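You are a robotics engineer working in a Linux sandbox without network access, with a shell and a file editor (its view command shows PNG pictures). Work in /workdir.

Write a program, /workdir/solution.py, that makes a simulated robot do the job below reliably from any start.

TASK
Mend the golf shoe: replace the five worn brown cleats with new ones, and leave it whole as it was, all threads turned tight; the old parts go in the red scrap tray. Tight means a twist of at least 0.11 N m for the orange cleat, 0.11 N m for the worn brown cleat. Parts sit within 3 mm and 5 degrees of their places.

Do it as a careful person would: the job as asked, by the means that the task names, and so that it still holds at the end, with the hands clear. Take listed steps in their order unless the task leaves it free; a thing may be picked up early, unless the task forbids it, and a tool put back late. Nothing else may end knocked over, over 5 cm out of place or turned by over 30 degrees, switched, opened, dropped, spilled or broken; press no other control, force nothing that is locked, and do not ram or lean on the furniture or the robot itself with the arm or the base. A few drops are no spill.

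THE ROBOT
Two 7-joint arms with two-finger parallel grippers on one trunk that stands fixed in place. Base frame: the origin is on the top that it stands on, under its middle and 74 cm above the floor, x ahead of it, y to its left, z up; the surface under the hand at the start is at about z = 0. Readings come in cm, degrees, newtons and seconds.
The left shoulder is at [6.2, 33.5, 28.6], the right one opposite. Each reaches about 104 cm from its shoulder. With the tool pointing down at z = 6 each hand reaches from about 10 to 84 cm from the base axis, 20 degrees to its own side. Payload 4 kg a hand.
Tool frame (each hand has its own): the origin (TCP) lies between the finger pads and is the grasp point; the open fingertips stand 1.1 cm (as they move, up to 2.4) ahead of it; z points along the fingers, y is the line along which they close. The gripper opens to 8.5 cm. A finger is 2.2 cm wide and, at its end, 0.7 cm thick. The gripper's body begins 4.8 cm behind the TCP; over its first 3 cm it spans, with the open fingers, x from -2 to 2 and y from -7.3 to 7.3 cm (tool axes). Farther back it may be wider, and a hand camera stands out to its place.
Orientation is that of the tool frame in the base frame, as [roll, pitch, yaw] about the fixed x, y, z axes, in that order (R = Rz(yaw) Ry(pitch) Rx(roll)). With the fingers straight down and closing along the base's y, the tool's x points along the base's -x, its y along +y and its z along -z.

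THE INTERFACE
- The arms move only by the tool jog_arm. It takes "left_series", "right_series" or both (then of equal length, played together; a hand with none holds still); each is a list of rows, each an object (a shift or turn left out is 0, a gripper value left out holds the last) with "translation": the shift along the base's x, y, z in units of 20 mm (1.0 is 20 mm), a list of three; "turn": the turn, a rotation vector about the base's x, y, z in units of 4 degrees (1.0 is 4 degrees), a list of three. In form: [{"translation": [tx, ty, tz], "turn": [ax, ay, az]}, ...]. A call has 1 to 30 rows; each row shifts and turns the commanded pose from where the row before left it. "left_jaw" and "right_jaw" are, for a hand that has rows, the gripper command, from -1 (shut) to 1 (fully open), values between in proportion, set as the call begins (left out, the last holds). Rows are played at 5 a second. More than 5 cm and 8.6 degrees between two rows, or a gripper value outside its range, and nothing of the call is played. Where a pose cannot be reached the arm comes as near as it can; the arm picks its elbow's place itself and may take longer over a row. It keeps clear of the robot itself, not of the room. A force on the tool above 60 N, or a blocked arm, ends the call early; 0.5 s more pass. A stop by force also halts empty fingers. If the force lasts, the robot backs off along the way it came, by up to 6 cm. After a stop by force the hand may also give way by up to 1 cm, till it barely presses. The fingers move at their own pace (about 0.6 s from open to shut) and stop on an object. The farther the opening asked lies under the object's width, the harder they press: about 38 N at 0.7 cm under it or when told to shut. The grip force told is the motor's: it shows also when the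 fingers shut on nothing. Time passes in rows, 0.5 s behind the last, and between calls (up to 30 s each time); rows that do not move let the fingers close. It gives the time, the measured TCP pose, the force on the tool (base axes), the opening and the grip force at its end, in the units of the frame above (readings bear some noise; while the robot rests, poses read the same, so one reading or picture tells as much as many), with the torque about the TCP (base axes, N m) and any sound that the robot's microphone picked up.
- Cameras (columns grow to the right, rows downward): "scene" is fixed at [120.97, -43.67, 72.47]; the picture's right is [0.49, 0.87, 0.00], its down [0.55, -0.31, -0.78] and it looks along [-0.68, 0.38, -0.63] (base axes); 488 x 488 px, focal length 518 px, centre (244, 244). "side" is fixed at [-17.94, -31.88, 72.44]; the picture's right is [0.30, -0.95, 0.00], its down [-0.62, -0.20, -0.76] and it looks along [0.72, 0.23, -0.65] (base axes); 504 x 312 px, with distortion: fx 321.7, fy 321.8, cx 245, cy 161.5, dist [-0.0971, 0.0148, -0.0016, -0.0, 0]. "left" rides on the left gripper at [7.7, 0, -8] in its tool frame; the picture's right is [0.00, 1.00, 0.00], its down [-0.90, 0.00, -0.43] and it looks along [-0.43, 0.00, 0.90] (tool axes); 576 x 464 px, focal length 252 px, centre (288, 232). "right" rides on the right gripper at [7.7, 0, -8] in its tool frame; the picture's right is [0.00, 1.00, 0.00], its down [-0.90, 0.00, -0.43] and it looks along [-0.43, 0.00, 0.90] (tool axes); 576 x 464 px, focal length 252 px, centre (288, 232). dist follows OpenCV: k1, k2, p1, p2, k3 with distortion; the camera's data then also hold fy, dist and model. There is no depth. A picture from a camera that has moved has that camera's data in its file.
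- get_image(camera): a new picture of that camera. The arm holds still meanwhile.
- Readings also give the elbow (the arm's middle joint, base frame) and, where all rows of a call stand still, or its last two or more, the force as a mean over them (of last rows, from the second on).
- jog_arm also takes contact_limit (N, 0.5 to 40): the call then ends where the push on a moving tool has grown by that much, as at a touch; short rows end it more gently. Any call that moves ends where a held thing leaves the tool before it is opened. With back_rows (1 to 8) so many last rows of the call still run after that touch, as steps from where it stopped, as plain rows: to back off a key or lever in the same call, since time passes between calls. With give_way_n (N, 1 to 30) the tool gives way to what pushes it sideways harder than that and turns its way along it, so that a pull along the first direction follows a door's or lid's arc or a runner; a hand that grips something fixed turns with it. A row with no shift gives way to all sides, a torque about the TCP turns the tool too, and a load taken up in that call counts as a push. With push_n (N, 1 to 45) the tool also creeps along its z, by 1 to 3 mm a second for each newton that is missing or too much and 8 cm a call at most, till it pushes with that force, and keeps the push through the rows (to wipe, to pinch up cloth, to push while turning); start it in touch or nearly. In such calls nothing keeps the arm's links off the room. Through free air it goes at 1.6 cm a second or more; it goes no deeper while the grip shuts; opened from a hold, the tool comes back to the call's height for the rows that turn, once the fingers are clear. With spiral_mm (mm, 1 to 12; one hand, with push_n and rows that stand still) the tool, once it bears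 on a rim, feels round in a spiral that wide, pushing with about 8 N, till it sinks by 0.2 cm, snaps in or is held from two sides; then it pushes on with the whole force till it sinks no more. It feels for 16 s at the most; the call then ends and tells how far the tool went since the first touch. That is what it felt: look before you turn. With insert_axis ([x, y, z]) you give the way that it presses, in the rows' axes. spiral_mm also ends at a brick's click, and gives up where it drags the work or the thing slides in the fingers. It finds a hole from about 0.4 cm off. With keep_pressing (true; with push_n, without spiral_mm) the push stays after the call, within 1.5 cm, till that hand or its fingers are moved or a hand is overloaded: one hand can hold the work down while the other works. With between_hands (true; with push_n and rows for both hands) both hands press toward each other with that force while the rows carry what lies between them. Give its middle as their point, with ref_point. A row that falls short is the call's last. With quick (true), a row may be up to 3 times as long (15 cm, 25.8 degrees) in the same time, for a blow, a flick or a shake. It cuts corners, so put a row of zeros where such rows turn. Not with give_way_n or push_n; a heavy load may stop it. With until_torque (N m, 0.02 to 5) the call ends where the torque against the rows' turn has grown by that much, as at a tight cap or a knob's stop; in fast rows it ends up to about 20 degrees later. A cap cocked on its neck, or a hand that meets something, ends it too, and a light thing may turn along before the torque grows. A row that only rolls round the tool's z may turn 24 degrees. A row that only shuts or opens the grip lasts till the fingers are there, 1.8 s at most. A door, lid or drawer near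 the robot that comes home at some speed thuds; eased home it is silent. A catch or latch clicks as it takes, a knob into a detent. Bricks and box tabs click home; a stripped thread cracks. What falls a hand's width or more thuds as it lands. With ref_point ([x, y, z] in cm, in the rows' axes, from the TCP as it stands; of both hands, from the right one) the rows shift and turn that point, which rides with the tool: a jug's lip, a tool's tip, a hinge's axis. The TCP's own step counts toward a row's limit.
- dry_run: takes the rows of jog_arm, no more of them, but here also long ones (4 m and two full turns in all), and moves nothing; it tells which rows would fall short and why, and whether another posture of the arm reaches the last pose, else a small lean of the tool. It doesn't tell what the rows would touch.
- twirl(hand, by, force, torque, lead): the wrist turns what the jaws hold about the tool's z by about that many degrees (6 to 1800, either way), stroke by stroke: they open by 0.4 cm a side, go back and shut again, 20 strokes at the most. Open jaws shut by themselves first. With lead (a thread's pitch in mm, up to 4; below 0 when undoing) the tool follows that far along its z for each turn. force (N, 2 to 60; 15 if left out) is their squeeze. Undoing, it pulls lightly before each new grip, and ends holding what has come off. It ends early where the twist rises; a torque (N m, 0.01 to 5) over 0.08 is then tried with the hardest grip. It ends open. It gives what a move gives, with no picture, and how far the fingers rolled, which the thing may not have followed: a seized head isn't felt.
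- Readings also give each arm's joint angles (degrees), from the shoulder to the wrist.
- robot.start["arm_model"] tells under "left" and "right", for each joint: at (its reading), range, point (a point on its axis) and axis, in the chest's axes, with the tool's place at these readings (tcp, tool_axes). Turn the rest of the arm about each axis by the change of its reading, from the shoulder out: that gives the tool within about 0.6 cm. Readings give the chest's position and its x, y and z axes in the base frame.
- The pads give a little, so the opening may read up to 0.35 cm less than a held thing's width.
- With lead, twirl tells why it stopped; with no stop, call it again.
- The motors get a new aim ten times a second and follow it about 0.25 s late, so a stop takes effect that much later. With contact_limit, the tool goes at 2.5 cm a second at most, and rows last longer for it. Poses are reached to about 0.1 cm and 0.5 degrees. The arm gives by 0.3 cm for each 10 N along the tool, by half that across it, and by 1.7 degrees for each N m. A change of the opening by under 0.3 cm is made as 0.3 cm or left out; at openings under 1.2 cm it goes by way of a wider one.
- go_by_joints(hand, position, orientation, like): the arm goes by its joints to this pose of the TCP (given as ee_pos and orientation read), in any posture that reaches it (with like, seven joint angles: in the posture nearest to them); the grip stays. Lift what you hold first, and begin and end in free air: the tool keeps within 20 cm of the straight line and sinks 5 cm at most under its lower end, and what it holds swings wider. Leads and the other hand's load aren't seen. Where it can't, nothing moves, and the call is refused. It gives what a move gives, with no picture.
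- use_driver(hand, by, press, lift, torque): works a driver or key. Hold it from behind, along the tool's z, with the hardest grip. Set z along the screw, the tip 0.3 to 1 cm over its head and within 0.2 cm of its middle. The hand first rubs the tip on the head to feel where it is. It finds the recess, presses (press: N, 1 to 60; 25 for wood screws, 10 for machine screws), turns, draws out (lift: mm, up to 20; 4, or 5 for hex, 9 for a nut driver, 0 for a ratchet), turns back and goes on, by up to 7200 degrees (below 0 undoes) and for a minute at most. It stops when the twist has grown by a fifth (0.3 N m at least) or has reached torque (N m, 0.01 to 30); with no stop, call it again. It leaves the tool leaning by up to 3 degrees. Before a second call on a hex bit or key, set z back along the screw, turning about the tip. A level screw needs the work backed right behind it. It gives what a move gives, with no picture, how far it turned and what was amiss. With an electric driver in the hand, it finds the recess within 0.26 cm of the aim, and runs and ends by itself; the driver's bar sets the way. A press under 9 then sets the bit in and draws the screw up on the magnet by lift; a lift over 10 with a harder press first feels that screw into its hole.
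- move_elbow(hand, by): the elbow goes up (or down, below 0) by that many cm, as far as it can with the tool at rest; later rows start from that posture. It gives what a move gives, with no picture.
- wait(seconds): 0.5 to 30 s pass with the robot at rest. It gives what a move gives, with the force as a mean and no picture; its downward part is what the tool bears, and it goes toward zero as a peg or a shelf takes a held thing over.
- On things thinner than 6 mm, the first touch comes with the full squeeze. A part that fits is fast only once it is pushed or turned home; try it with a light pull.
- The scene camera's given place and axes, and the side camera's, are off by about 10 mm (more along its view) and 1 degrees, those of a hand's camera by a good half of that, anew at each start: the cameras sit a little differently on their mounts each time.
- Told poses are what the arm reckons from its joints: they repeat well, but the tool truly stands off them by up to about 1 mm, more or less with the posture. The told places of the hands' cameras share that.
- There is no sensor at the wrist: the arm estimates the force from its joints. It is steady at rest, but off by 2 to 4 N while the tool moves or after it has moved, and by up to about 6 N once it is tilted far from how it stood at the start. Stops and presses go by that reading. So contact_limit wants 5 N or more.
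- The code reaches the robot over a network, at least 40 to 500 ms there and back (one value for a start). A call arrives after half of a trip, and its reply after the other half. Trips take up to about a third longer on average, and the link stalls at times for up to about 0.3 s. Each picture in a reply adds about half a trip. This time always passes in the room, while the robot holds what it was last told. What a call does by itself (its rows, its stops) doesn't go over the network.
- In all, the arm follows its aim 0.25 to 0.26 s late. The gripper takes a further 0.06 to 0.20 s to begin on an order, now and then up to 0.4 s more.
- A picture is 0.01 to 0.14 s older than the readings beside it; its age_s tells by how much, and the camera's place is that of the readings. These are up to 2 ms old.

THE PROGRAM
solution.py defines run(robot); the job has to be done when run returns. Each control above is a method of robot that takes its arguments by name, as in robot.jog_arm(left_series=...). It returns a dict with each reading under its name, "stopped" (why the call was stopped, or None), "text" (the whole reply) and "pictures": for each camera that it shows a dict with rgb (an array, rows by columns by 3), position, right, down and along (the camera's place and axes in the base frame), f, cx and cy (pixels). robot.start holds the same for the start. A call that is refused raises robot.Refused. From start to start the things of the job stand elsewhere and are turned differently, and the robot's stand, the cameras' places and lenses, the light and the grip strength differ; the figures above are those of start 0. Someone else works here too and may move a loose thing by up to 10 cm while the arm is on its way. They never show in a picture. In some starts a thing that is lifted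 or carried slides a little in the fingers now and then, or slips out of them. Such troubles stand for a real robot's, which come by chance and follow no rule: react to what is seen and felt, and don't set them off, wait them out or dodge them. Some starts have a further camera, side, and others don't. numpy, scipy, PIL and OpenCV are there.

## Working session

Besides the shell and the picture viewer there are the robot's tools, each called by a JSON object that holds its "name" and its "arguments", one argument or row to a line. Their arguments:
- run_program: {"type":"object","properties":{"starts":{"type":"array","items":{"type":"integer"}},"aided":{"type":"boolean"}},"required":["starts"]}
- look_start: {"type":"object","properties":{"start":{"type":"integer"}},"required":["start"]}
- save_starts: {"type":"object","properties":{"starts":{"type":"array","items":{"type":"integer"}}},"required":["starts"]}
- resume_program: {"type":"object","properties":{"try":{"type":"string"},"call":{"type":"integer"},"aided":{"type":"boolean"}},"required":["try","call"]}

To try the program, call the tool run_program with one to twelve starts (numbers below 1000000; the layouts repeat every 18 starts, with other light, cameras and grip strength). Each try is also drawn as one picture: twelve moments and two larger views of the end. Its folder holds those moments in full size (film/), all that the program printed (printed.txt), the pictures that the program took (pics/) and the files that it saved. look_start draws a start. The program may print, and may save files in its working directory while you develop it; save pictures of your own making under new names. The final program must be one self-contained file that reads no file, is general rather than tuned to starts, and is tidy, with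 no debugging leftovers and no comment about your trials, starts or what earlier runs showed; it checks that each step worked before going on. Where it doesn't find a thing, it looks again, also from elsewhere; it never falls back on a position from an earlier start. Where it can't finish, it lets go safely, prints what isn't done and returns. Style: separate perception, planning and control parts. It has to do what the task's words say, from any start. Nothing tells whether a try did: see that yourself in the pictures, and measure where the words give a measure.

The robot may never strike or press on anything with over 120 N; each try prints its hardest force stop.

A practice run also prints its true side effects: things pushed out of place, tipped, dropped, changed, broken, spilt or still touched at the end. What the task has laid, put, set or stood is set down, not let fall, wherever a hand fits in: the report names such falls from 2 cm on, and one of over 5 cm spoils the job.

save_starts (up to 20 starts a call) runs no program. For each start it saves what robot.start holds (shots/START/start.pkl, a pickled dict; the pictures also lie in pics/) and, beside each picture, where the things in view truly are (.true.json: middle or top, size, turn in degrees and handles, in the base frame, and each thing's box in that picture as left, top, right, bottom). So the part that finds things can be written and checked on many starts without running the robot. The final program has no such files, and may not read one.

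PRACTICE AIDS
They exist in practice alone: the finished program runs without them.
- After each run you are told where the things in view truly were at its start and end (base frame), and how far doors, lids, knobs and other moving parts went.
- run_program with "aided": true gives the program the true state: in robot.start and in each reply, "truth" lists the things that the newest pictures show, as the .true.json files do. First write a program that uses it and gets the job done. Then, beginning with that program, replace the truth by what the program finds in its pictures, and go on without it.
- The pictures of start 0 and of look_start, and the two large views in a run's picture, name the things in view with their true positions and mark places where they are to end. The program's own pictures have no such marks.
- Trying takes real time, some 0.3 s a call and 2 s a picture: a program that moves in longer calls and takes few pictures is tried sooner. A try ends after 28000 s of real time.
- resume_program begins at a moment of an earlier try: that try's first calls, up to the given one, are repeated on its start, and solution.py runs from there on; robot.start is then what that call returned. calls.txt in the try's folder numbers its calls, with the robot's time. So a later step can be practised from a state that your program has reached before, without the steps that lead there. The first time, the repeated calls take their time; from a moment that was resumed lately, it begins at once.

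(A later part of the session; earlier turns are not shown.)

```bash
cd /workdir; cat dev/p4*.py dev/p5*.py
```

```text
# ======================================================================================
# Planning
# ======================================================================================

def shoe_solids(shoe):
    outline = np.array(SOLE_OUTLINE)
    level = lambda scale, shift, z: np.c_[outline * scale + (shift, 0), np.full(len(outline), z)]
    body = np.r_[level(1, 0, SOLE_HEIGHT - 0.1), level(1, 0, 9.0), level((0.72, 0.88), -3.8, 5.5)]
    return [Solid(shoe(body), 0.1),
            Solid(shoe(corners((-13, 3.8), (-4.3, 4.3), (0, 7))), 0.1),
            Solid(shoe(corners((-13, 5.5), (-5.6, 5.6), (-1, 0.3)))),
            Solid(shoe(corners((-19.5, -13), (-2.4, 2.4), (0, 10.4))), 0.2)]


def leaflet_solids(leaflet):
    across = (-LEAFLET_WIDTH / 2, LEAFLET_WIDTH / 2)
    return [Solid(leaflet(np.r_[corners(across, (0, LEAFLET_FOOT), [0]),
                                corners(across, (LEAFLET_LEAN, LEAFLET_LEAN + 1), [LEAFLET_HEIGHT])]), 0.8)]


def holder_solids(holder):
    x, y = np.array(HOLDER_SIZE[:2]) / 2 + 0.1
    return [Solid(holder(corners((-x, x), (-y, y), (0, HOLDER_SIZE[2]))))]


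def tray_solids(tray):
    x, y = np.array(TRAY_SIZE[:2]) / 2 + 0.1
    wall, high = TRAY_WALL + 0.2, (0, TRAY_SIZE[2])
    walls = [corners((s * x, s * (x - wall)), (-y, y), high) for s in (-1, 1)]
    walls += [corners((-x, x), (s * y, s * (y - wall)), high) for s in (-1, 1)]
    return [Solid(tray(points)) for points in walls + [corners((-x, x), (-y, y), (0, TRAY_FLOOR))]]


def robot_solids(shoulders):
    column = lambda radius, top: np.r_[ring(radius, 0), ring(radius, top)]
    return ([Solid(column(4.9, 11)), Solid(column(3.6, 90))]
            + [Solid(column(5.5, 34) + (x, y, 0)) for x, y, _ in shoulders])


def cleat_solid(centre, margin=0.1):
    return Solid(np.r_[ring(CLEAT_RADIUS, -0.9), ring(CLEAT_RADIUS, HEAD_HALF)] + centre, margin)


@functools.lru_cache(None)
def hand_cloud(gap, loaded):
    """Points all over the hand, and how much room each of them wants."""
    clouds, wants = [], []
    for index, part in enumerate(hand_parts(gap)):
        finger = index in (0, 1, 3, 4)
        spacing, points = 0.55 if finger else 1.4, []
        for a, b, c in part[ConvexHull(part).simplices]:
            n = int(max(np.linalg.norm([a - b, b - c, c - a], axis=1)) / spacing) + 1
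            points += [(i * a + j * b + (n - i - j) * c) / n for i in range(n + 1) for j in range(n + 1 - i)]
        points = np.r_[part, points]
        _, first = np.unique(np.round(points / spacing), axis=0, return_index=True)
        clouds.append(points[np.union1d(first, np.arange(len(part)))])
        wants.append(np.full(len(clouds[-1]), 0.1 if finger else 0.4))
    if loaded:
        clouds.append(np.r_[ring(CLEAT_RADIUS, FINGER_TIP + 0.2), [(0, 0, FINGER_TIP + 0.7)]])
        wants.append(np.zeros(len(clouds[-1])))
    return np.vstack(clouds), np.concatenate(wants)


def tool_axes(heading, tilt=0.0):
    """Fingers down, the camera looking toward the heading; a positive tilt lifts the camera."""
    return turn_z(heading) @ turn_about([0, tilt, 0]) @ np.diag([-1.0, 1.0, -1.0])


def swing_and_heading(axes):
    """Splits the tool's axes into a lean from the vertical and a heading."""
    lean = turn_between(-UP, axes[:, 2])
    return rotation_vector(lean), azimuth(-(lean.T @ axes)[:, 0])


def straight(a, b, shift=1.0, turn=5.0):
    """Poses from a (left out) to b, at most so far apart."""
    rotvec = rotation_vector(b.R @ a.R.T)
    n = max(int(np.ceil(max(np.linalg.norm(b.p - a.p) / shift, np.linalg.norm(rotvec) / turn))), 1)
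    return [Pose(a.p + (b.p - a.p) * k / n, turn_about(rotvec * k / n) @ a.R) for k in range(1, n + 1)]


def about(pose, centre, rotvec, rise=0.0):
    """Poses that turn about a centre, rising evenly."""
    n = int(np.ceil(np.linalg.norm(rotvec) / 8))
    turns = [turn_about(np.asarray(rotvec, float) * k / n) for k in range(1, n + 1)]
    return [Pose(centre + R @ (pose.p - centre) + UP * rise * (k + 1) / n, R @ pose.R) for k, R in enumerate(turns)]


class Reach:
    """What an arm with its elbow up can reach."""
    NEAR, FAR = 26.0, 72.6

    def __init__(self, shoulder):
        self.shoulder = shoulder

    def wrist(self, pose):
        return pose.p - WRIST_BACK * pose.axis

    def elbow(self, pose):
        span = self.wrist(pose) - self.shoulder
        length, way = np.linalg.norm(span), unit(span)
        along = min((length ** 2 + UPPER_ARM ** 2 - FOREARM ** 2) / (2 * length), UPPER_ARM)
        return self.shoulder + along * way + np.sqrt(UPPER_ARM ** 2 - along ** 2) * unit(UP - way[2] * way)

    def wrist_angles(self, pose):
        """The last three joints: the forearm's twist, the wrist's bend and the hand's roll."""
        forearm = unit(self.wrist(pose) - self.elbow(pose))
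        across = unit(np.cross(UP, self.wrist(pose) - self.shoulder))
        hinge = pose.R.T @ np.cross(pose.axis, forearm)
        return (azimuth((pose.axis @ np.cross(across, forearm), pose.axis @ across)),
                angle_between(forearm, pose.axis), azimuth((hinge[1], -hinge[0])))

    def roll(self, pose):
        """How far the heading is from that with the camera on the far side."""
        return wrap(swing_and_heading(pose.R)[1] - azimuth(self.wrist(pose) - self.shoulder) - 180)

    def heading(self, point, roll=0.0):
        """The heading at which an upright tool over the point has this roll."""
        return azimuth(point - self.shoulder) + 180 + roll

    def high_pose(self, bearing, roll=0.0, radius=36.0):
        """An upright pose that is higher than all things on the table."""
        place = self.shoulder + turn_z(bearing) @ (radius, 0, 11)
        return Pose(place, tool_axes(self.heading(place, roll)))

    def slack(self, pose):
        """Roughly how many cm are left to the nearest limit, or to a straight wrist."""
        span = self.wrist(pose) - self.shoulder
        length, (twist, bend, roll) = np.linalg.norm(span), self.wrist_angles(pose)
        return min(self.FAR - length, length - self.NEAR, np.hypot(*span[:2]) - 12, (115 - abs(azimuth(span))) / 3,
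                   (110 - bend) / 3, (bend - 10) / 3, (110 - abs(twist)) / 10, (145 - abs(roll)) / 8)

    def within(self, pose):
        """The pose, shifted level if that is needed to bring it into reach."""
        span = self.wrist(pose) - self.shoulder
        length = np.clip(np.linalg.norm(span), self.NEAR, self.FAR)
        stretch = np.sqrt(max(length ** 2 - span[2] ** 2, 1)) / np.hypot(*span[:2])
        return pose.shifted((stretch - 1) * span * (1, 1, 0))

    def sweep(self, a, b):
        """Poses from a (left out) to b, round the shoulder and never through the last joint's stop."""
        def describe(pose):
            span = pose.p - self.shoulder
            return np.r_[np.hypot(*span[:2]), azimuth(span), pose.p[2], swing_and_heading(pose.R)[0], self.roll(pose)]

        first, change = describe(a), describe(b) - describe(a)
        turn = np.linalg.norm(change[3:6]) + abs(change[6] + change[1])
        n = int(max(np.linalg.norm(change[:3]) / 1.5, turn / 5)) + 1
        poses = []
        for k in range(1, n):
            radius, bearing, z, *swing, roll = first + change * k / n
            p, lean = self.shoulder * (1, 1, 0) + turn_z(bearing) @ (radius, 0, z), turn_about(swing)
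            poses.append(self.within(Pose(p, lean @ tool_axes(self.heading(p + WRIST_BACK * lean[:, 2], roll)))))
        return poses + [b]


class Space:
    """Tells how much room a hand has among the solids."""
    AMPLE = 3.0

    def __init__(self, reach, solids, gap=WORK_GAP, loaded=False, ground=0.0):
        self.reach, self.solids, self.gap, self.ground = reach, solids, gap, ground
        self.cloud, self.wants = hand_cloud(round(gap, 1), loaded)

    def room(self, pose):
        """The room to the ground, and to everything else."""
        wrist, elbow = self.reach.wrist(pose), self.reach.elbow(pose)
        arm = wrist + np.outer(np.linspace(0, 0.8, 7), elbow - wrist)
        points, wants = np.r_[pose(self.cloud), arm], np.r_[self.wants, np.full(len(arm), 5.6)]
        near = [s for s in self.solids if np.linalg.norm(s.middle - pose.p) < s.radius + 50]
        return ((points[:, 2] - wants).min() - self.ground,
                min([(s.distance(points) - wants).min() for s in near] + [self.AMPLE]))

    def clearance(self, pose):
        return min(self.room(pose))

    def exits(self, pose, height):
        """Ways from a pose up to a height: straight up, or first backing off along the tool."""
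        if pose.p[2] >= height:
            return [[pose]]
        ways = []
        for back in (0, 6, 14) if pose.axis[2] > -0.99 else (0,):
            corner = pose.shifted(-back * pose.axis)
            top = corner.shifted(UP * max(height - corner.p[2], 0))
            ways.append([pose] + [self.reach.within(p) for p in straight(pose, corner) + straight(corner, top)])
        floor = min(self.clearance(pose), 0.3) - 0.1
        return [way for way in ways if all(self.clearance(p) >= floor for p in way)][:1]

    def routes(self, start, goal):
        """Clear ways from start to goal; the last ones go through the open space before the shoulder."""
        yield from self.direct_routes(start, goal)
        for roll in (np.clip(self.reach.roll(start), -120, 120), 0):
            middle = self.reach.high_pose(0, roll)
            for first, second in zip(self.direct_routes(start, middle), self.direct_routes(middle, goal)):
                yield first + second

    def direct_routes(self, start, goal):
        """The lowest way first; those that strain the wrist come last."""
        strained, ease = [], min(self.reach.slack(start), self.reach.slack(goal), 0) - 1
        for height in (-np.inf, 6, 11, 19, 24, 32, 40):
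            for out, back in itertools.product(self.exits(start, height), self.exits(goal, height)):
                between = self.reach.sweep(out[-1], back[-1])
                floor = min(self.clearance(out[-1]), self.clearance(back[-1]), 1.2) - 0.05
                sensible = floor > 0.4 or len(between) < 5 or height >= 32
                if sensible and all(self.clearance(p) >= floor for p in between):
                    route = out[1:] + between + back[-2::-1]
                    if all(self.reach.slack(p) > ease for p in route):
                        yield route
                    else:
                        strained.append(route)
        yield from reversed(strained)

    def viewpoints(self, target, distance, now, others=()):
        """Poses from which the camera sees the target, the best first; others are earlier eyes."""
        rated, tilts = [], (-35, -20, -5, 17.5, 35, 50, 65)
        for heading, tilt, stretch in itertools.product(range(0, 360, 20), tilts, (1, 1.3, 1.6)):
            axes = tool_axes(heading, tilt)
            sight = axes @ SIGHT
            pose = Pose(target - stretch * distance * sight - axes @ CAMERA_PLACE, axes)
            slack = self.reach.slack(pose)
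            if slack > 0:
                apart = min((angle_between(sight, target - eye) for eye in others), default=90)
                effort = 0.12 * abs(self.reach.roll(pose) - self.reach.roll(now)) + 0.06 * abs(self.reach.roll(pose))
                rated.append((0.6 * angle_between(sight, -UP) + 4 * max(38 - apart, 0)
                              + 4 * max(5 - slack, 0) + 120 * (stretch - 1) + effort, pose))
        hemmed_in, partly_hidden = [], []
        for _, pose in sorted(rated, key=lambda item: item[0]):
            shown = self.share_in_sight(pose, target)
            if shown < 0.5 or self.clearance(pose) <= 1.0:
                continue
            if shown < 1:
                partly_hidden.append(pose)
            elif in_sight(self.solids, pose(CAMERA_PLACE), target + ring(2.0, 1.0, 8)).all():
                yield pose
            else:
                hemmed_in.append(pose)
        yield from hemmed_in + partly_hidden

    def share_in_sight(self, pose, target):
        """How much of a cleat at the target the camera would see."""
        return in_sight(self.solids, pose(CAMERA_PLACE), target + ring(1.2, 0.3, 6)).mean()


# ---- What stands where ----------------------------------------------------------------

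@dataclass(eq=False)
class Sighting:
    """A loose cleat: where it was seen, from how far, and how often taking it has failed."""
    kind: str
    p: np.ndarray
    distance: float
    failures: int = 0


class Layout:
    """What is known of the things on the table."""
    MOVABLE = {"leaflet": (LEAFLET, leaflet_solids), "holder": (HOLDER, holder_solids), "tray": (TRAY, tray_solids)}
    TABLE = ((-10, -85), (115, 85))

    def __init__(self, shoulders):
        self.shoulders, self.robot = np.array(shoulders), robot_solids(shoulders)
        self.shoe, self.shoe_solids = None, []
        self.places, self.place_solids = {}, {}
        self.sockets = [None] * len(SOCKETS)
        self.loose, self.overviews = [], []
        self.watched = set()  # the kinds of loose cleats that each picture is searched for
        self.ground = LEAFLET_HEIGHT + 0.5  # the hands stay above this till the table is surveyed

    def set_shoe(self, pose):
        self.shoe, self.shoe_solids = pose, shoe_solids(pose)

    def set_place(self, name, pose):
        self.places[name], self.place_solids[name] = pose, self.MOVABLE[name][1](pose)

    def socket(self, index):
        return self.shoe((*SOCKETS[index], SOLE_HEIGHT))

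    def socket_under(self, cleat):
        """The index of the socket that a cleat stands in, if it does."""
        return next((i for i in range(len(SOCKETS)) if cleat.axis[2] > 0.97
                     and np.linalg.norm((cleat.p - self.socket(i) - 0.6 * UP) * (2, 2, 1)) < 0.7), None)

    def furniture(self, *but):
        return self.robot + self.shoe_solids + [s for name, solids in self.place_solids.items()
                                                if name not in but for s in solids]

    def seated(self):
        """The middles of the cleats in the sole."""
        return [self.socket(i) + UP * HEAD_HALF for i, kind in enumerate(self.sockets) if kind in (NEW, WORN)]

    def solids(self, but=None):
        """Everything, but for a cleat at the given point."""
        centres = [s.p for s in self.loose] + self.seated()
        return self.furniture() + [cleat_solid(c) for c in centres if but is None or np.linalg.norm(c - but) > 1.5]

    def is_over(self, name, size, point, margin=0.0):
        return name in self.places and (abs(self.places[name].local(point)[:2]) < np.array(size[:2]) / 2 - margin).all()

    def in_tray(self, point):
        return point[2] < SOLE_HEIGHT / 2 and self.is_over("tray", TRAY_SIZE, point, TRAY_WALL)

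    def scrapped(self):
        return [s for s in self.loose if s.kind == WORN and self.in_tray(s.p)]

    def strays(self, kind):
        """The loose cleats that are still to be taken."""
        return [s for s in self.loose if s.kind == kind and s.failures < 4 and s not in self.scrapped()]

    def is_bare(self, point, radius):
        """Whether there is table, and nothing else, around the point."""
        around = point * (1, 1, 0) + np.r_[ring(radius, 0), ring(radius / 2, 0)]
        return (min(solid.distance(point * (1, 1, 0) + UP) for solid in self.solids()) > radius
                and evidence(self.overviews, "blue", around, self.furniture())[0].min() > 0.1)

    def settled(self, cleat, sight):
        """The cleat, moved along a line of sight onto what it rests on, if that is near."""
        floors = [TRAY_FLOOR if self.in_tray(cleat.p) else 0.0, SOLE_HEIGHT]
        if self.is_over("holder", HOLDER_SIZE, cleat.p):
            floors += [HOLDER_SIZE[2], HOLDER_SIZE[2] - STEM_LENGTH]
        rise = min((self.shoe.p[2] + floor + resting_height(cleat.axis) - cleat.p[2] for floor in floors), key=abs)
        return cleat.shifted(sight * rise / sight[2]) if abs(rise) < 0.6 else cleat

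    def notice(self, view, held=()):
        """Takes in what a view shows; held are the solids of what is in the fingers."""
        for name in list(self.places):
            self.follow_place(view, name, held)
        screens = self.furniture("holder", "tray") + list(held) + [cleat_solid(c, 0.4) for c in self.seated()]
        for kind in self.watched:
            self.update_loose(view, kind, self.cleats_in(view, kind, screens), self.furniture() + list(held))

    def agreement(self, view, name, held=(), pose=None, **options):
        template, screens = self.MOVABLE[name][0], self.furniture(name) + list(held)
        return agreement([view], template, pose or self.places[name], screens, **options)

    def follow_place(self, view, name, held=(), doubt=0.6):
        """Finds a thing anew if the view shows that it has been moved."""
        share, fit = self.agreement(view, name, held)
        if share > 0.4 and fit < doubt:
            before = self.places[name]
            pose, _ = locate([view], self.MOVABLE[name][0], before.p, 11, self.furniture(name) + list(held))
            share, better = self.agreement(view, name, held, pose)
            if share > 0.5 and better > max(0.65, fit + 0.15):
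                for sighting in self.scrapped() if name == "tray" else ():
                    sighting.p = sighting.p + pose.p - before.p
                self.set_place(name, pose)

    def cleats_in(self, view, kind, screens):
        eye, found = view.camera.p, []
        for point in spot_cleats(view, kind, *self.TABLE, 0.9):
            raised = point + (eye - point) * (HOLDER_SIZE[2] - 0.2) / (eye[2] - point[2])
            point = raised if self.is_over("holder", HOLDER_SIZE, raised, 0.7) else point
            taken = kind == NEW and any(np.linalg.norm((s.p - point)[:2]) < 1.8 for s in self.scrapped())
            in_range = np.linalg.norm((self.shoulders - point)[:, :2], axis=1).min() < 105
            if in_range and not taken and in_sight(screens, eye, point + ring(0.6, 0, 4)).sum() > 2:
                found.append(point)
        for point in spot_cleats(view, kind, self.shoe.p - 18, self.shoe.p + 18, SOLE_HEIGHT + 0.6):
            on_sole = cv2.pointPolygonTest(np.float32(SOLE_OUTLINE), tuple(self.shoe.local(point)[:2]), True) > 0.3
            if (on_sole and in_sight(screens, eye, point + ring(1.0, 0, 4)).sum() > 2
                    and all(np.linalg.norm((point - c)[:2]) > 1.9 for c in self.seated())):
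                found.append(point)
        return found

    def update_loose(self, view, kind, points, screens):
        unseen = [s for s in self.loose if s.kind == kind]
        for point in points:
            distance = np.linalg.norm(point - view.camera.p)
            twin = min(unseen, key=lambda s: np.linalg.norm(s.p - point), default=None)
            if twin is None or np.linalg.norm(twin.p - point) > 2.4:
                self.loose.append(Sighting(kind, point, distance))
                continue
            unseen.remove(twin)
            if distance < 1.3 * twin.distance:
                twin.p, twin.distance = point, distance
        for s in unseen:
            near_enough = np.linalg.norm(s.p - view.camera.p) < max(1.1 * s.distance, 32)
            gone = kind == NEW or view.sample(view.colour("brown"), s.p + ring(0.6, 0)).mean() < 0.4
            if gone and near_enough and is_plain(view, s.p) and view.sees(s.p + ring(2.0, 0.2), screens).min() > 0.9:
                self.loose.remove(s)

    def forget(self, point):
        self.loose = [s for s in self.loose if np.linalg.norm(s.p - point) > 1.9]

    def remember(self, kind, point, failures=0):
        self.forget(point)
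        self.loose.append(Sighting(kind, point, 15.0, failures))
        return self.loose[-1]

    def doubt(self, index):
        """Takes a socket's cleat for a loose one, so that it is examined anew."""
        kind, self.sockets[index] = self.sockets[index], EMPTY
        self.watched.add(kind)
        self.remember(kind, self.socket(index) + 0.6 * UP)


# ---- Grasps: a cleat is held by its rim; its angle in the hand is 0 if the stem points ahead

LOW_TILT, HIGH_TILT = -40.0, 63.0
GRASP_TILTS = (-40, -30, -20, -10, 0, 10, 20, 30, 37, 45, 52, 58, 63)
APPROACH, LIFT = 4.5, 0.8
GOOD_HOLD = 0.35  # how far inside the pads' edges a cleat's origin should be
STROKE = 150.0


def angle_in_hand(axis):
    return azimuth((-axis[2], axis[0]))


def is_square(held):
    """Whether a cleat that is held so can be screwed in."""
    return angle_between(held.axis, -UP) < 6 and abs(held.p[0]) < 0.7 and -0.05 < FINGER_TIP - held.p[2] < 0.65


def resting_height(axis):
    """How far a cleat's origin is above its lowest point."""
    level = np.hypot(*axis[:2])
    return max(CLEAT_RADIUS * level + HEAD_HALF * abs(axis[2]),
               STEM_RADIUS * level + (HEAD_HALF + STEM_LENGTH) * axis[2])


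def way_to_rest(angle):
    """The most upright lean at which a cleat held at this angle can rest, and the tool's tilt for it."""
    return next((lean, wrap(angle - lean)) for lean in (0, -90, 90, 180)
                if LOW_TILT - 4 <= wrap(angle - lean) <= HIGH_TILT + 4)


def next_tilt(lean):
    """The tilt of the grasp by which a cleat at rest at this lean comes nearer to upright."""
    return {0: 0.0, 90: HIGH_TILT - 90}.get(lean, HIGH_TILT)


def pad_point(tilt, room, angle=None):
    """Where on the pads to take a cleat that has this much room under it, and how well it is held there.

    Given the angle in the hand, the fingers also leave room for setting it down later.
    """
    x, depth = np.meshgrid(np.arange(-0.9, 0.91, 0.05), np.arange(-0.1, 0.71, 0.05))

    def drop(degrees):
        lean = np.radians(degrees)
        return (FINGER_HALF_WIDTH + np.sign(lean) * x) * abs(np.sin(lean)) + depth * np.cos(lean)

    hold = np.minimum(np.minimum(FINGER_HALF_WIDTH - abs(x), depth), GOOD_HOLD)
    merit = hold - 0.05 * abs(x) - 0.02 * depth - 10 * np.maximum(drop(tilt) - room, 0)
    if angle is not None:
        lean, later = way_to_rest(angle)
        merit -= 0.6 * np.maximum(drop(later) - resting_height(turn_about([0, lean, 0]) @ UP) + 0.12, 0)
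    best = np.unravel_index(np.argmax(merit), merit.shape)
    return np.array([x[best], 0, FINGER_TIP - depth[best]]), float(merit[best])


def grasp_way(grasp):
    """The poses from where the approach begins to the grasp, and those of lifting and leaving."""
    before, lifted = grasp.shifted(-APPROACH * grasp.axis), grasp.shifted(LIFT * UP)
    return [before] + straight(before, grasp, 1.5), [lifted] + straight(lifted, before.shifted(LIFT * UP), 1.5)


def plan_grasps(space, cleat, kind, least_room, least_slack):
    """Tool poses that take the cleat, the best first."""
    level = np.cross(cleat.axis, UP) if abs(cleat.axis[2]) < 0.999 else (0, 1, 0)
    rated = []
    for bearing in range(0, 360, 10):
        y = turn_about(bearing * cleat.axis) @ unit(level)
        if abs(y[2]) > 0.45:
            continue
        steepest = unit(-UP + y[2] * y)
        plumb = np.column_stack([np.cross(y, steepest), y, steepest])
        aligned = -angle_in_hand(plumb.T @ cleat.axis)
        for tilt in GRASP_TILTS + ((aligned,) if 1 < abs(aligned) and LOW_TILT < aligned < HIGH_TILT else ()):
            axes = turn_about(tilt * y) @ plumb
            slack = space.reach.slack(Pose(cleat.p - (FINGER_TIP - GOOD_HOLD) * axes[:, 2], axes))
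            if slack < least_slack:
                continue
            angle = angle_in_hand(axes.T @ cleat.axis) if kind == NEW else None
            regrips = 0 if angle is None or abs(angle) < 4 else 1 + abs(way_to_rest(angle)[0]) // 90
            under = resting_height(cleat.axis) - abs(y[2]) * (space.gap / 2 + 0.75)
            for spare in (0.2, 0.42, 0.65):
                point, hold = pad_point(tilt, under - spare, angle)
                grasp = Pose(cleat.p - axes @ point, axes)
                ground, room = space.room(grasp)
                if hold > -0.02 and ground > 0 and room > least_room:
                    rated.append((100 * regrips + 0.5 * abs(tilt) + 450 * max(0.25 - hold, 0) + 60 * (GOOD_HOLD - hold)
                                  + 30 * max(1.2 - room, 0) + 4 * max(5 - slack, 0) + 100 * abs(y[2])
                                  + 60 * (1 - space.share_in_sight(grasp, cleat.p)), grasp))
                    break
    for _, grasp in sorted(rated, key=lambda item: item[0]):
        poses = sum(grasp_way(grasp), [])
        if all(space.clearance(p) > min(least_room, 0) and space.reach.slack(p) > least_slack - 0.8 for p in poses):
            yield grasp


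@dataclass
class Regrip:
    """Setting a held cleat down and taking it anew: the two tool poses, and the cleat at rest."""
    release: Pose
    grasp: Pose
    cleat: Pose

    def swing(self):
        """The way of the open fingers from one pose to the other, on both sides of the cleat all along."""
        rotvec = rotation_vector(self.grasp.R @ self.release.R.T)
        first, last = self.release.local(self.cleat.p), self.grasp.local(self.cleat.p)
        poses = []
        for share in np.linspace(0, 1, int(np.linalg.norm(rotvec) / 6) + 2):
            axes = turn_about(share * rotvec) @ self.release.R
            pose = Pose(self.cleat.p - axes @ (first + share * (last - first)), axes)
            tips = pose(corners((-FINGER_HALF_WIDTH, FINGER_HALF_WIDTH), [0], [FINGER_TIP]))
            poses.append(pose.shifted(UP * max(0.45 - tips[:, 2].min(), 0)))
        return poses


def regrip_at(place, heading, held):
    """The regrip at a place on the table that brings a held cleat nearer to stem ahead."""
    lean, tilt = way_to_rest(angle_in_hand(held.axis))
    height = resting_height(turn_about([0, lean, 0]) @ UP)
    point, _ = pad_point(next_tilt(lean), height - 0.2, wrap(next_tilt(lean) + lean))
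    spot, first, second = place + UP * height, tool_axes(heading, tilt), tool_axes(heading, next_tilt(lean))
    return Regrip(Pose(spot - first @ held.p, first), Pose(spot - second @ point, second), Pose(spot, first @ held.R))


def plan_staging(space, layout, held, now, taker=None):
    """Bare places, with headings, for a regrip, the best first; taker is another arm that must reach them."""
    reach, rated = space.reach, []
    for radius, bearing in itertools.product(range(34, 82, 4), range(-96, 97, 6)):
        place = reach.shoulder * (1, 1, 0) + turn_z(bearing) @ (radius, 0, layout.shoe.p[2])
        if taker and taker.slack(Pose(place + 3 * UP, tool_axes(taker.heading(place)))) < 2:
            continue
        if np.linalg.norm(place - layout.shoe.p) > 50 or not layout.is_bare(place, 5.5):
            continue
        for roll in range(-100, 101, 20):
            plan = regrip_at(place, reach.heading(place, roll), held)
            slack = min(reach.slack(p) for p in [plan.release] + straight(plan.release, plan.grasp, 10, 30))
            if slack > 0.5:
                rated.append((0.5 * np.linalg.norm(place - now.p) + 0.3 * np.linalg.norm(place - layout.shoe.p)
                              + 0.1 * abs(reach.roll(plan.release) - reach.roll(now)) + 6 * max(5 - slack, 0),
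                              place, reach.heading(place, roll), plan))
    for _, place, heading, plan in sorted(rated, key=lambda item: item[0]):
        if all(space.room(p)[1] > 1.5 for p in plan.swing()[::2] + [plan.grasp]):
            yield place, heading


def plan_scrapping(space, layout, held):
    """Tool poses that set a held cleat on the tray's floor, clear of those in it; the best first."""
    tray, rated = layout.places["tray"], []
    others = [s.p for s in layout.loose if layout.in_tray(s.p)]
    for x, y, heading, tilt in itertools.product((-4.2, -2.1, 0, 2.1, 4.2), (-2.4, 0, 2.4), range(0, 360, 30),
                                                 (0, -12, 12, 24, 36)):
        axes = tool_axes(tray.yaw + heading, tilt)
        spot = tray((x, y, TRAY_FLOOR + max(resting_height(axes @ held.axis), 1.0)))
        pose = Pose(spot - axes @ held.p, axes)
        slack = space.reach.slack(pose)
        if slack > 0.3:
            apart = min((np.linalg.norm((p - spot)[:2]) for p in others), default=9)
            rated.append((abs(tilt) + 3 * max(4 - slack, 0) + 25 * max(3.8 - apart, 0) - np.hypot(x, y), pose))
    for least_room in (0.3, -0.3):
        for _, pose in sorted(rated, key=lambda item: item[0]):
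            if all(space.clearance(pose.shifted(UP * z)) > least_room for z in (0.5, 2, 4)):
                yield pose


def plan_stroke(space, socket, angle):
    """The tool's axes at the beginning of a stroke by this angle over a socket."""
    def ease(middle):
        poses = [Pose(socket + UP * (FINGER_TIP + 1.5), tool_axes(space.reach.heading(socket, middle + angle * share)))
                 for share in np.linspace(-0.5, 0.5, 7)]
        return min(min(space.reach.slack(p), 10 * space.clearance(p), 2) for p in poses)

    return tool_axes(space.reach.heading(socket, max((0, -25, 25, -50, 50), key=ease) - angle / 2))
```

```bash
cd /workdir; cat dev/p6*.py dev/p7*.py
```

```text
# ======================================================================================
# Control
# ======================================================================================

def shoulder_of(start, side):
    first, second = np.array(start["arm_model"][side]["point"][:2])
    return np.array(start["chest position"]) + np.r_[first[:2], second[2]] @ np.array(start["chest axes"])


def thinned(start, poses, shift, turn):
    """As few poses as follow the way closely with steps of at most this size."""
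    way = [start]
    for pose in poses:
        way += straight(way[-1], pose, shift, turn)
    kept, first = [], 0
    for i in range(1, len(way) - 1):
        chord = way[i + 1].p - way[first].p
        length = max(np.linalg.norm(chord), 1e-6)
        bulge = max(np.linalg.norm(np.cross(p.p - way[first].p, chord)) / length for p in way[first + 1:i + 1])
        doubles_back = (way[i + 1].p - way[i].p) @ (way[i].p - way[first].p) < -1e-4
        if (length > shift or bulge > 0.1 or doubles_back
                or np.linalg.norm(rotation_vector(way[i + 1].R @ way[first].R.T)) > turn):
            kept.append(way[i])
            first = i
    return kept + [way[-1]]


def rows_between(poses):
    return [{"translation": ((b.p - a.p) / 2).tolist(), "turn": (rotation_vector(b.R @ a.R.T) / 4).tolist()}
            for a, b in zip(poses, poses[1:])]


class Arm:
    """One arm: its readings, its moves and its camera."""
    MAX_ROWS = 30

    def __init__(self, robot, side):
        self.robot, self.side = robot, side
        self.reach = Reach(shoulder_of(robot.start, side))
        self.note(robot.start)
        self.mount = Mount(told_pose(robot.start["pictures"][side]).inverse() @ self.pose)

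    def note(self, reply):
        reading = lambda name: np.array(reply[f"{self.side}_{name}"], float)
        axes = Rotation.from_euler("xyz", reading("orientation"), degrees=True).as_matrix()
        self.pose = Pose(reading("ee_pos"), axes)
        self.force, self.moment, self.gap = reading("force"), reading("moment"), float(reading("finger_gap"))
        self.elbow, self.joints = reading("elbow"), reading("joint angles")
        return reply["stopped"]

    def jog(self, rows, **options):
        """Plays the rows; tells why they were stopped, if they were."""
        for i in range(0, len(rows), self.MAX_ROWS):
            stopped = self.note(self.robot.jog_arm(**{f"{self.side}_series": rows[i:i + self.MAX_ROWS]}, **options))
            if stopped:
                return stopped
        return None

    def follow(self, poses, step=1.0, turn=8.2, **options):
        return self.jog(rows_between([self.pose] + thinned(self.pose, poses, step, turn)) + [{}], **options)

    def shift(self, by, step=0.5, **options):
        return self.follow([self.pose.shifted(by)], step, **options)

    def twist(self, centre, angle, rise=0.0, **options):
        return self.follow(about(self.pose, centre, angle * UP, rise), **options)

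    def feel_toward(self, pose, step, sure=0.3):
        """Moves gently till it touches something; a touch more than sure short of the pose is tried again."""
        for _ in range(3):
            before = self.pose.p
            if (not self.follow([pose], step, contact_limit=6) or np.linalg.norm(pose.p - self.pose.p) < sure
                    or np.linalg.norm(self.pose.p - before) < 0.25):
                break
        return float(np.linalg.norm(pose.p - self.pose.p))

    def can_follow(self, poses):
        picks = np.unique(np.linspace(0, len(poses) - 1, self.MAX_ROWS).round().astype(int))
        rows = rows_between([self.pose] + [poses[i] for i in picks])
        try:
            return "every row is in reach" in self.robot.dry_run(**{f"{self.side}_series": rows})["text"]
        except self.robot.Refused:
            return False

    def is_at(self, pose, shift=0.6, turn=3.0):
        return (np.linalg.norm(pose.p - self.pose.p) < shift
                and np.linalg.norm(rotation_vector(pose.R @ self.pose.R.T)) < turn)

    def raise_elbow(self):
        sag = self.reach.elbow(self.pose)[2] - self.elbow[2]
        if sag > 3:
            with contextlib.suppress(self.robot.Refused):
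                self.note(self.robot.move_elbow(hand=self.side, by=float(min(sag, 20))))

    def is_wound_up(self):
        return abs(self.joints[2]) > 110 or abs(self.joints[4]) > 115 or self.joints[5] < 0 or abs(self.joints[6]) > 165

    def unwind(self, pose):
        """Goes to a pose in free air by the joints, into a plain posture with the elbow up."""
        bearing = azimuth(pose.p - self.reach.shoulder)
        like = [bearing if self.side == "right" else -bearing, 20, 0, 90, 0, 70, 0]
        angles = Rotation.from_matrix(pose.R).as_euler("xyz", degrees=True)
        with contextlib.suppress(self.robot.Refused):
            self.note(self.robot.go_by_joints(hand=self.side, position=pose.p.tolist(),
                                              orientation=angles.tolist(), like=like))

    def set_gap(self, gap):
        self.jog([{}] * 3, **{f"{self.side}_jaw": 2 * gap / FULL_GAP - 1})

    def picture(self):
        view = View(self.robot.get_image(camera=self.side)["pictures"][self.side], self.mount, self.gap)
        self.pose = view.tool
        return view


class Hand:
    """What one arm does with the cleats. A step that does not work raises Trouble."""
    SHUT, FIRM = 0.0, 2.0  # the openings to ask for a hard grip on a cleat, and for a gentler one
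    TIGHT = 0.15  # N m

    def __init__(self, robot, side, layout):
        self.arm, self.layout = Arm(robot, side), layout
        self.reach = self.arm.reach
        self.kind, self.held = None, None  # the cleat in the fingers, and its pose in the tool frame
        self.shoe = None  # the shoe's pose as this arm measures it
        self.let_go_at, self.dropped = None, False
        self.checked_tray = None

    # ---- Moving and looking

    def space(self, but=None, gap=None):
        loaded = self.held is not None
        return Space(self.reach, self.layout.solids(but), gap or self.arm.gap, loaded, self.layout.ground)

    def holds_by_rim(self):
        return abs(self.arm.gap - 2 * CLEAT_RADIUS + 0.07) < 0.17

    def check(self, stopped=None):
        """Raises Trouble if the cleat has left the fingers or the move was stopped."""
        if self.held is not None and stopped:
            self.arm.jog([{}] * 3)
        if self.held is not None and self.arm.gap < 0.3:
            self.layout.watched.add(self.kind)
            self.empty()
            self.dropped = True
            raise Trouble("the cleat has slipped out of the fingers")
        if stopped:
            raise Trouble(f"the arm was stopped: {stopped}")

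    def empty(self):
        self.let_go_at = self.arm.pose(self.held.p)
        self.kind, self.held = None, None

    def open(self, gap=WORK_GAP):
        if abs(self.arm.gap - gap) > 0.2:
            self.arm.set_gap(gap)

    def travel(self, goal):
        """Goes to a pose by a clear way; False if there is none."""
        for route in itertools.islice(self.space().routes(self.arm.pose, goal), 3):
            if self.arm.can_follow(route):
                self.check(self.arm.follow(route, 3.0 if self.held is not None else 4.0))
                self.arm.raise_elbow()
                return self.arm.is_at(goal)
        return False

    def travel_to_any(self, plans, pose_of, purpose):
        for plan in itertools.islice(plans, 5):
            if self.travel(pose_of(plan)):
                return plan
        raise Trouble(f"no way to {purpose}")

    def load_solids(self):
        return [] if self.held is None else [Solid(self.arm.pose(self.held.p) + corners(*[(-1.6, 1.6)] * 3))]

    def look(self):
        view = self.arm.picture()
        self.layout.notice(view, self.load_solids())
        return view

    def look_at(self, target, distance, others=()):
        """A view of the target, from another side than the other views if possible; None if there is none."""
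        eyes = [view.camera.p for view in others]
        for pose in itertools.islice(self.space(target).viewpoints(target, distance, self.arm.pose, eyes), 4):
            if self.travel(pose):
                return self.look()
        return None

    def back_off(self, distance):
        """Draws the hand back along the fingers or upward, whichever leaves more room."""
        space, now = self.space(self.arm.pose((0, 0, FINGER_TIP))), self.arm.pose
        ways = [[self.reach.within(p) for p in straight(now, now.shifted(distance * way))] for way in (-now.axis, UP)]
        self.arm.follow(max(ways, key=lambda way: min(space.clearance(p) for p in way)), contact_limit=15)

    def park(self):
        """Goes to this arm's own side, high up."""
        bearing, rolls = np.sign(self.reach.shoulder[1]) * 45, (np.clip(self.reach.roll(self.arm.pose), -120, 120), 0)
        self.travel_to_any(rolls, lambda roll: self.reach.high_pose(bearing, roll, 30), "park the arm")

    def recover(self):
        """Gets the hand clear after a step that did not work."""
        if self.held is None:
            self.open(NARROW_GAP if self.arm.gap < NARROW_GAP + 0.2 else WORK_GAP)
        if self.space().clearance(self.arm.pose) < 1:
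            self.back_off(APPROACH)
        if self.arm.is_wound_up():
            self.back_off(max(40 - self.arm.pose.p[2], 1))
            self.arm.unwind(self.reach.high_pose(azimuth(self.arm.pose.p - self.reach.shoulder), 0, 45))
        self.look()
        if self.dropped:
            self.dropped = False
            self.look_at(self.let_go_at * (1, 1, 0), 36)
            self.look_at(self.layout.shoe((0, 0, SOLE_HEIGHT)), 28)

    def study_sole(self):
        """Looks at the sole from several sides, which also calibrates the camera; gives the views."""
        views = []
        for _ in range(2):
            for x, distance in ((0, 30), (6, 20), (6, 22), (-9, 19), (3, 26), (7, 17)):
                view = self.look_at(self.layout.shoe((x, 0, SOLE_HEIGHT)), distance, views)
                views += [view] if view else []
            with contextlib.suppress(Trouble):
                shoe, misfit = calibrate(views, calibrate(views, self.layout.shoe)[0])
                if misfit < 1.0:
                    self.shoe = shoe
                    self.layout.set_shoe(shoe)
                    return views
        raise Trouble("the sole's sockets could not be measured")

    # ---- Loose cleats

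    def examine(self, sighting):
        """The pose of a loose cleat."""
        self.open()
        views, best, best_match = [], None, 0.8
        for distance in (19, 18, 21):
            view = self.look_at(sighting.p, distance, views)
            if view is None:
                break
            for other in views:
                cleat, match = find_cleat([other, view], sighting.p, sighting.kind, self.layout.furniture())
                if match > best_match:
                    sight = unit(cleat.p - other.camera.p) + unit(cleat.p - view.camera.p)
                    best, best_match = self.layout.settled(cleat, sight), match
            if best_match > 0.89 or (views and sighting not in self.layout.loose):
                break
            views.append(view)
        if best is None:
            raise Trouble("the cleat could not be made out where it was seen")
        return best

    def aim(self, cleat, kind):
        """How far a cleat now is from where it was, if the camera can see that place."""
        if self.space(cleat.p).share_in_sight(self.arm.pose, cleat.p) < 0.6:
            return np.zeros(3)
        view = self.arm.picture()
        seen, match = find_again(view, cleat, kind, self.layout.furniture())
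        if match < 0.75 or np.linalg.norm(seen.p - cleat.p) > 0.9:
            raise Trouble("the cleat has moved")
        return (seen.p - cleat.p) * (1, 1, 0)

    def pick(self, cleat, kind, grasps, gap):
        self.open(gap)
        grasp = self.travel_to_any(grasps, lambda g: grasp_way(g)[0][0], "the cleat")
        shift = self.aim(cleat, kind)
        cleat, grasp = cleat.shifted(shift), grasp.shifted(shift)
        self.arm.follow([grasp_way(grasp)[0][0]])
        if self.arm.feel_toward(grasp.shifted(-0.3 * grasp.axis), 0.3) > 0.4:
            raise Trouble("the fingers met something on their way to the cleat")
        self.take(cleat, kind, grasp)
        self.check(self.arm.follow(grasp_way(self.arm.pose)[1]))

    def take(self, cleat, kind, grasp):
        """Closes on a cleat that lies between the fingers, and lifts it a little."""
        shift = self.aim(cleat, kind)
        self.arm.feel_toward(grasp.shifted(shift), 0.12)
        self.arm.set_gap(self.SHUT)
        if not self.holds_by_rim():
            raise Trouble("the fingers did not close on the cleat's rim")
        held = self.arm.pose.inverse() @ cleat.shifted(shift)
        self.kind, self.held = kind, Pose(held.p * (1, 0, 1), held.R)
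        self.layout.forget(cleat.p)
        self.check(self.arm.shift(LIFT * UP, 0.3))

    def set_down(self, taker=None):
        """Stands the held cleat on a bare place and opens the fingers; gives the regrip that would follow."""
        places = plan_staging(self.space(), self.layout, self.held, self.arm.pose, taker)
        place = self.travel_to_any(places, lambda p: regrip_at(*p, self.held).release.shifted(1.5 * UP), "a bare place")
        self.look()
        plan = regrip_at(*place, self.held)
        if self.space().room(plan.release)[1] < 0.3:
            raise Trouble("the place for the cleat is no longer bare")
        self.check(self.arm.follow([plan.release.shifted(0.7 * UP)]))
        self.lay_down(plan.release.shifted(-0.6 * UP), 1.0)
        return plan

    def lay_down(self, lowest, leeway):
        """Lowers the held cleat till it rests, at most the leeway above the lowest pose, and lets go."""
        short = self.arm.feel_toward(lowest, 0.12, leeway)
        self.check()
        if short > leeway + 1:
            raise Trouble("something is in the way of the cleat")
        self.arm.shift(0.2 * UP)
        self.layout.remember(self.kind, self.arm.pose(self.held.p))
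        self.arm.set_gap(WORK_GAP)
        self.empty()

    def put_aside(self, taker=None):
        self.set_down(taker)
        self.back_off(APPROACH)

    def regrip(self):
        """Sets the new cleat down and takes it again, its stem more nearly ahead."""
        plan = self.set_down()
        self.check(self.arm.follow(plan.swing(), 0.5, 5.0))
        self.take(plan.cleat, NEW, plan.grasp)
        self.check(self.arm.shift(2 * UP))

    def scrap(self):
        """Lays the worn cleat in the tray."""
        layout = self.layout
        poses = plan_scrapping(self.space(), layout, self.held)
        pose = self.travel_to_any(poses, lambda p: p.shifted(4 * UP), "the tray")
        tray = layout.places["tray"]
        for height in (4.0, 0.9):
            if self.arm.feel_toward(pose.shifted(height * UP), 0.3) < 0.5:
                self.check()
                share, fit = layout.agreement(self.look(), "tray", self.load_solids(), enough=0.1)
                if layout.places["tray"] is tray and (fit > 0.5 or share < 0.1 or tray is self.checked_tray):
                    continue
            self.check(self.arm.follow([pose.shifted(4 * UP)]))
            self.check_tray()
            raise Trouble("the tray is not where it was")
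        self.checked_tray = None
        self.lay_down(pose.shifted(-0.7 * UP), 1.2)
        self.arm.shift(4 * UP, 1.0)

    def check_tray(self):
        """Looks at the tray from afar, and notes its pose if it fits."""
        layout = self.layout
        view = self.look_at(layout.places["tray"].p, 36)
        if view:
            layout.follow_place(view, "tray", self.load_solids(), 1.0)
            if layout.agreement(view, "tray", self.load_solids())[1] > 0.65:
                self.checked_tray = layout.places["tray"]

    # ---- Cleats in the sole

    def hover(self, index, angle):
        """Brings the open fingers over a socket, ready for a stroke by this angle."""
        socket = self.layout.socket(index)
        self.open(NARROW_GAP)
        over = Pose(socket + UP * (FINGER_TIP + 1.7), plan_stroke(self.space(socket), socket, angle))
        if np.linalg.norm((self.arm.pose.p - socket) * (3, 3, 1)) < FINGER_TIP + 3:
            raised = Pose(over.p, self.arm.pose.R)
            self.check(self.arm.follow([raised] + self.reach.sweep(raised, over)))
        elif not self.travel(over):
            raise Trouble("no way to the socket")
        if not self.arm.is_at(over, 0.08, 0.7):
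            self.arm.follow([over])
        return over

    def grip_seated(self, index, over, opening, height=0.2):
        """Goes down from the hovering pose till the fingertips are this high over the sole, and grips."""
        if self.arm.feel_toward(over.shifted((height - 1.7) * UP), 0.3) < 0.45:
            self.arm.set_gap(opening)
            if self.holds_by_rim():
                return
        self.layout.doubt(index)
        raise Trouble("the fingers did not close on the cleat in the sole")

    def comes_away(self, height):
        """Pulls lightly; tells whether the gripped cleat lets the tool rise clearly over this height."""
        for _ in range(6):
            self.arm.shift(0.22 * UP)
            if self.arm.pose.p[2] > height + 0.28:
                return True
            if self.arm.force[2] < -9:
                break
        return False

    def unscrew(self, index):
        """Turns a cleat out of its socket and holds it."""
        layout = self.layout
        for _ in range(5):
            self.grip_seated(index, self.hover(index, STROKE), self.SHUT)
            held = Pose(self.arm.pose.local(layout.socket(index) + UP * (HEAD_HALF + 0.1)), self.arm.pose.R.T)
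            self.check(self.arm.twist(self.arm.pose.p, STROKE, THREAD_LEAD * STROKE / 360))
            if self.comes_away(self.arm.pose.p[2]):
                self.kind, self.held, layout.sockets[index] = layout.sockets[index], held, EMPTY
                self.check(self.arm.shift(2.5 * UP))
                return
            self.open(NARROW_GAP)
        raise Trouble("the cleat does not come out of the sole")

    def start_thread(self, index):
        """Sets the held cleat into a socket and gives it its first turn; False if its thread does not take."""
        socket = self.layout.socket(index)
        axes = plan_stroke(self.space(socket), socket, -STROKE)
        over = lambda height: Pose(socket + UP * (height + HEAD_HALF + STEM_LENGTH) - axes @ self.held.p, axes)
        if not self.travel(over(2.0)):
            raise Trouble("no way to the socket")
        for feel_round in (False, True):
            if not self.seat_stem(socket, over):
                break
            height = self.arm.pose.p[2]
            if feel_round:
                self.arm.jog([{}] * 2, push_n=8, spiral_mm=4)
            self.check(self.arm.twist(self.arm.pose(self.held.p), -STROKE, push_n=8))
            if not self.comes_away(height):
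                self.kind, self.held, self.layout.sockets[index] = None, None, NEW
                self.open(NARROW_GAP)
                return True
            self.check(self.arm.shift(1.5 * UP))
            self.check(self.arm.follow(self.reach.sweep(self.arm.pose, over(2.0))))
        self.check(self.arm.follow([over(2.0)]))
        return False

    def seat_stem(self, socket, over):
        """Stands the stem on the sole till it is seen in the socket's middle; False if it is not seen upright."""
        for attempt in range(3):
            self.check(self.arm.follow([self.arm.pose.shifted(0.7 * UP)] * bool(attempt) + [over(0.6)], 0.5))
            self.arm.feel_toward(over(-0.8), 0.12, 1.2)
            self.check()
            resting = Pose(socket + UP * (HEAD_HALF + STEM_LENGTH - 0.07), self.arm.pose.R @ self.held.R)
            seen, match = find_again(self.arm.picture(), resting, NEW)
            if match < 0.75:
                return False
            self.held = Pose(self.arm.pose.local(seen.p), self.held.R)
            if np.linalg.norm((seen.p - socket)[:2]) < 0.17:
                break
        return True

    def spin(self, index):
        """How a seated new cleat is turned, from 0 to 60 degrees."""
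        seat = Pose(self.layout.socket(index) + UP * HEAD_HALF, np.eye(3))
        seen, match = find_again(self.look(), seat, NEW, rise=0.2)
        if match < 0.7 or np.linalg.norm((seen.p - seat.p)[:2]) > 0.4:
            self.layout.doubt(index)
            raise Trouble("the new cleat is not seen in its socket")
        return seen.yaw % 60

    def turn_on(self, index, over, angle, opening):
        """One clockwise stroke; gives the twist that the cleat bears at its end."""
        sink = THREAD_LEAD * angle / 360
        self.grip_seated(index, over, opening, 0.2 + sink)
        self.check(self.arm.twist(self.arm.pose.p, -angle, -sink))
        loaded = self.arm.moment[2]
        self.open(NARROW_GAP)
        return loaded - self.arm.moment[2]

    def is_tight(self, index):
        """Twists a seated cleat on till enough twist is felt; it is tight if it stays as it is meanwhile."""
        for opening, angle in ((self.FIRM, 25), (self.SHUT, 25), (self.SHUT, 12), (self.SHUT, 18)):
            over = self.hover(index, -25)
            before = self.spin(index)
            torque = self.turn_on(index, over, angle, opening)
            self.hover(index, -25)
            if abs(wrap(self.spin(index) - before, 60)) > 7:
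                return False
            if torque > self.TIGHT:
                break
        return True

    def tighten(self, index, strokes_due):
        """Turns a seated cleat on till it is tight; False if it never gets so."""
        for stroke in range(4):
            if stroke >= strokes_due and self.is_tight(index):
                return True
            self.turn_on(index, self.hover(index, -STROKE), STROKE, self.FIRM if stroke < 2 else self.SHUT)
        return self.is_tight(index)
```

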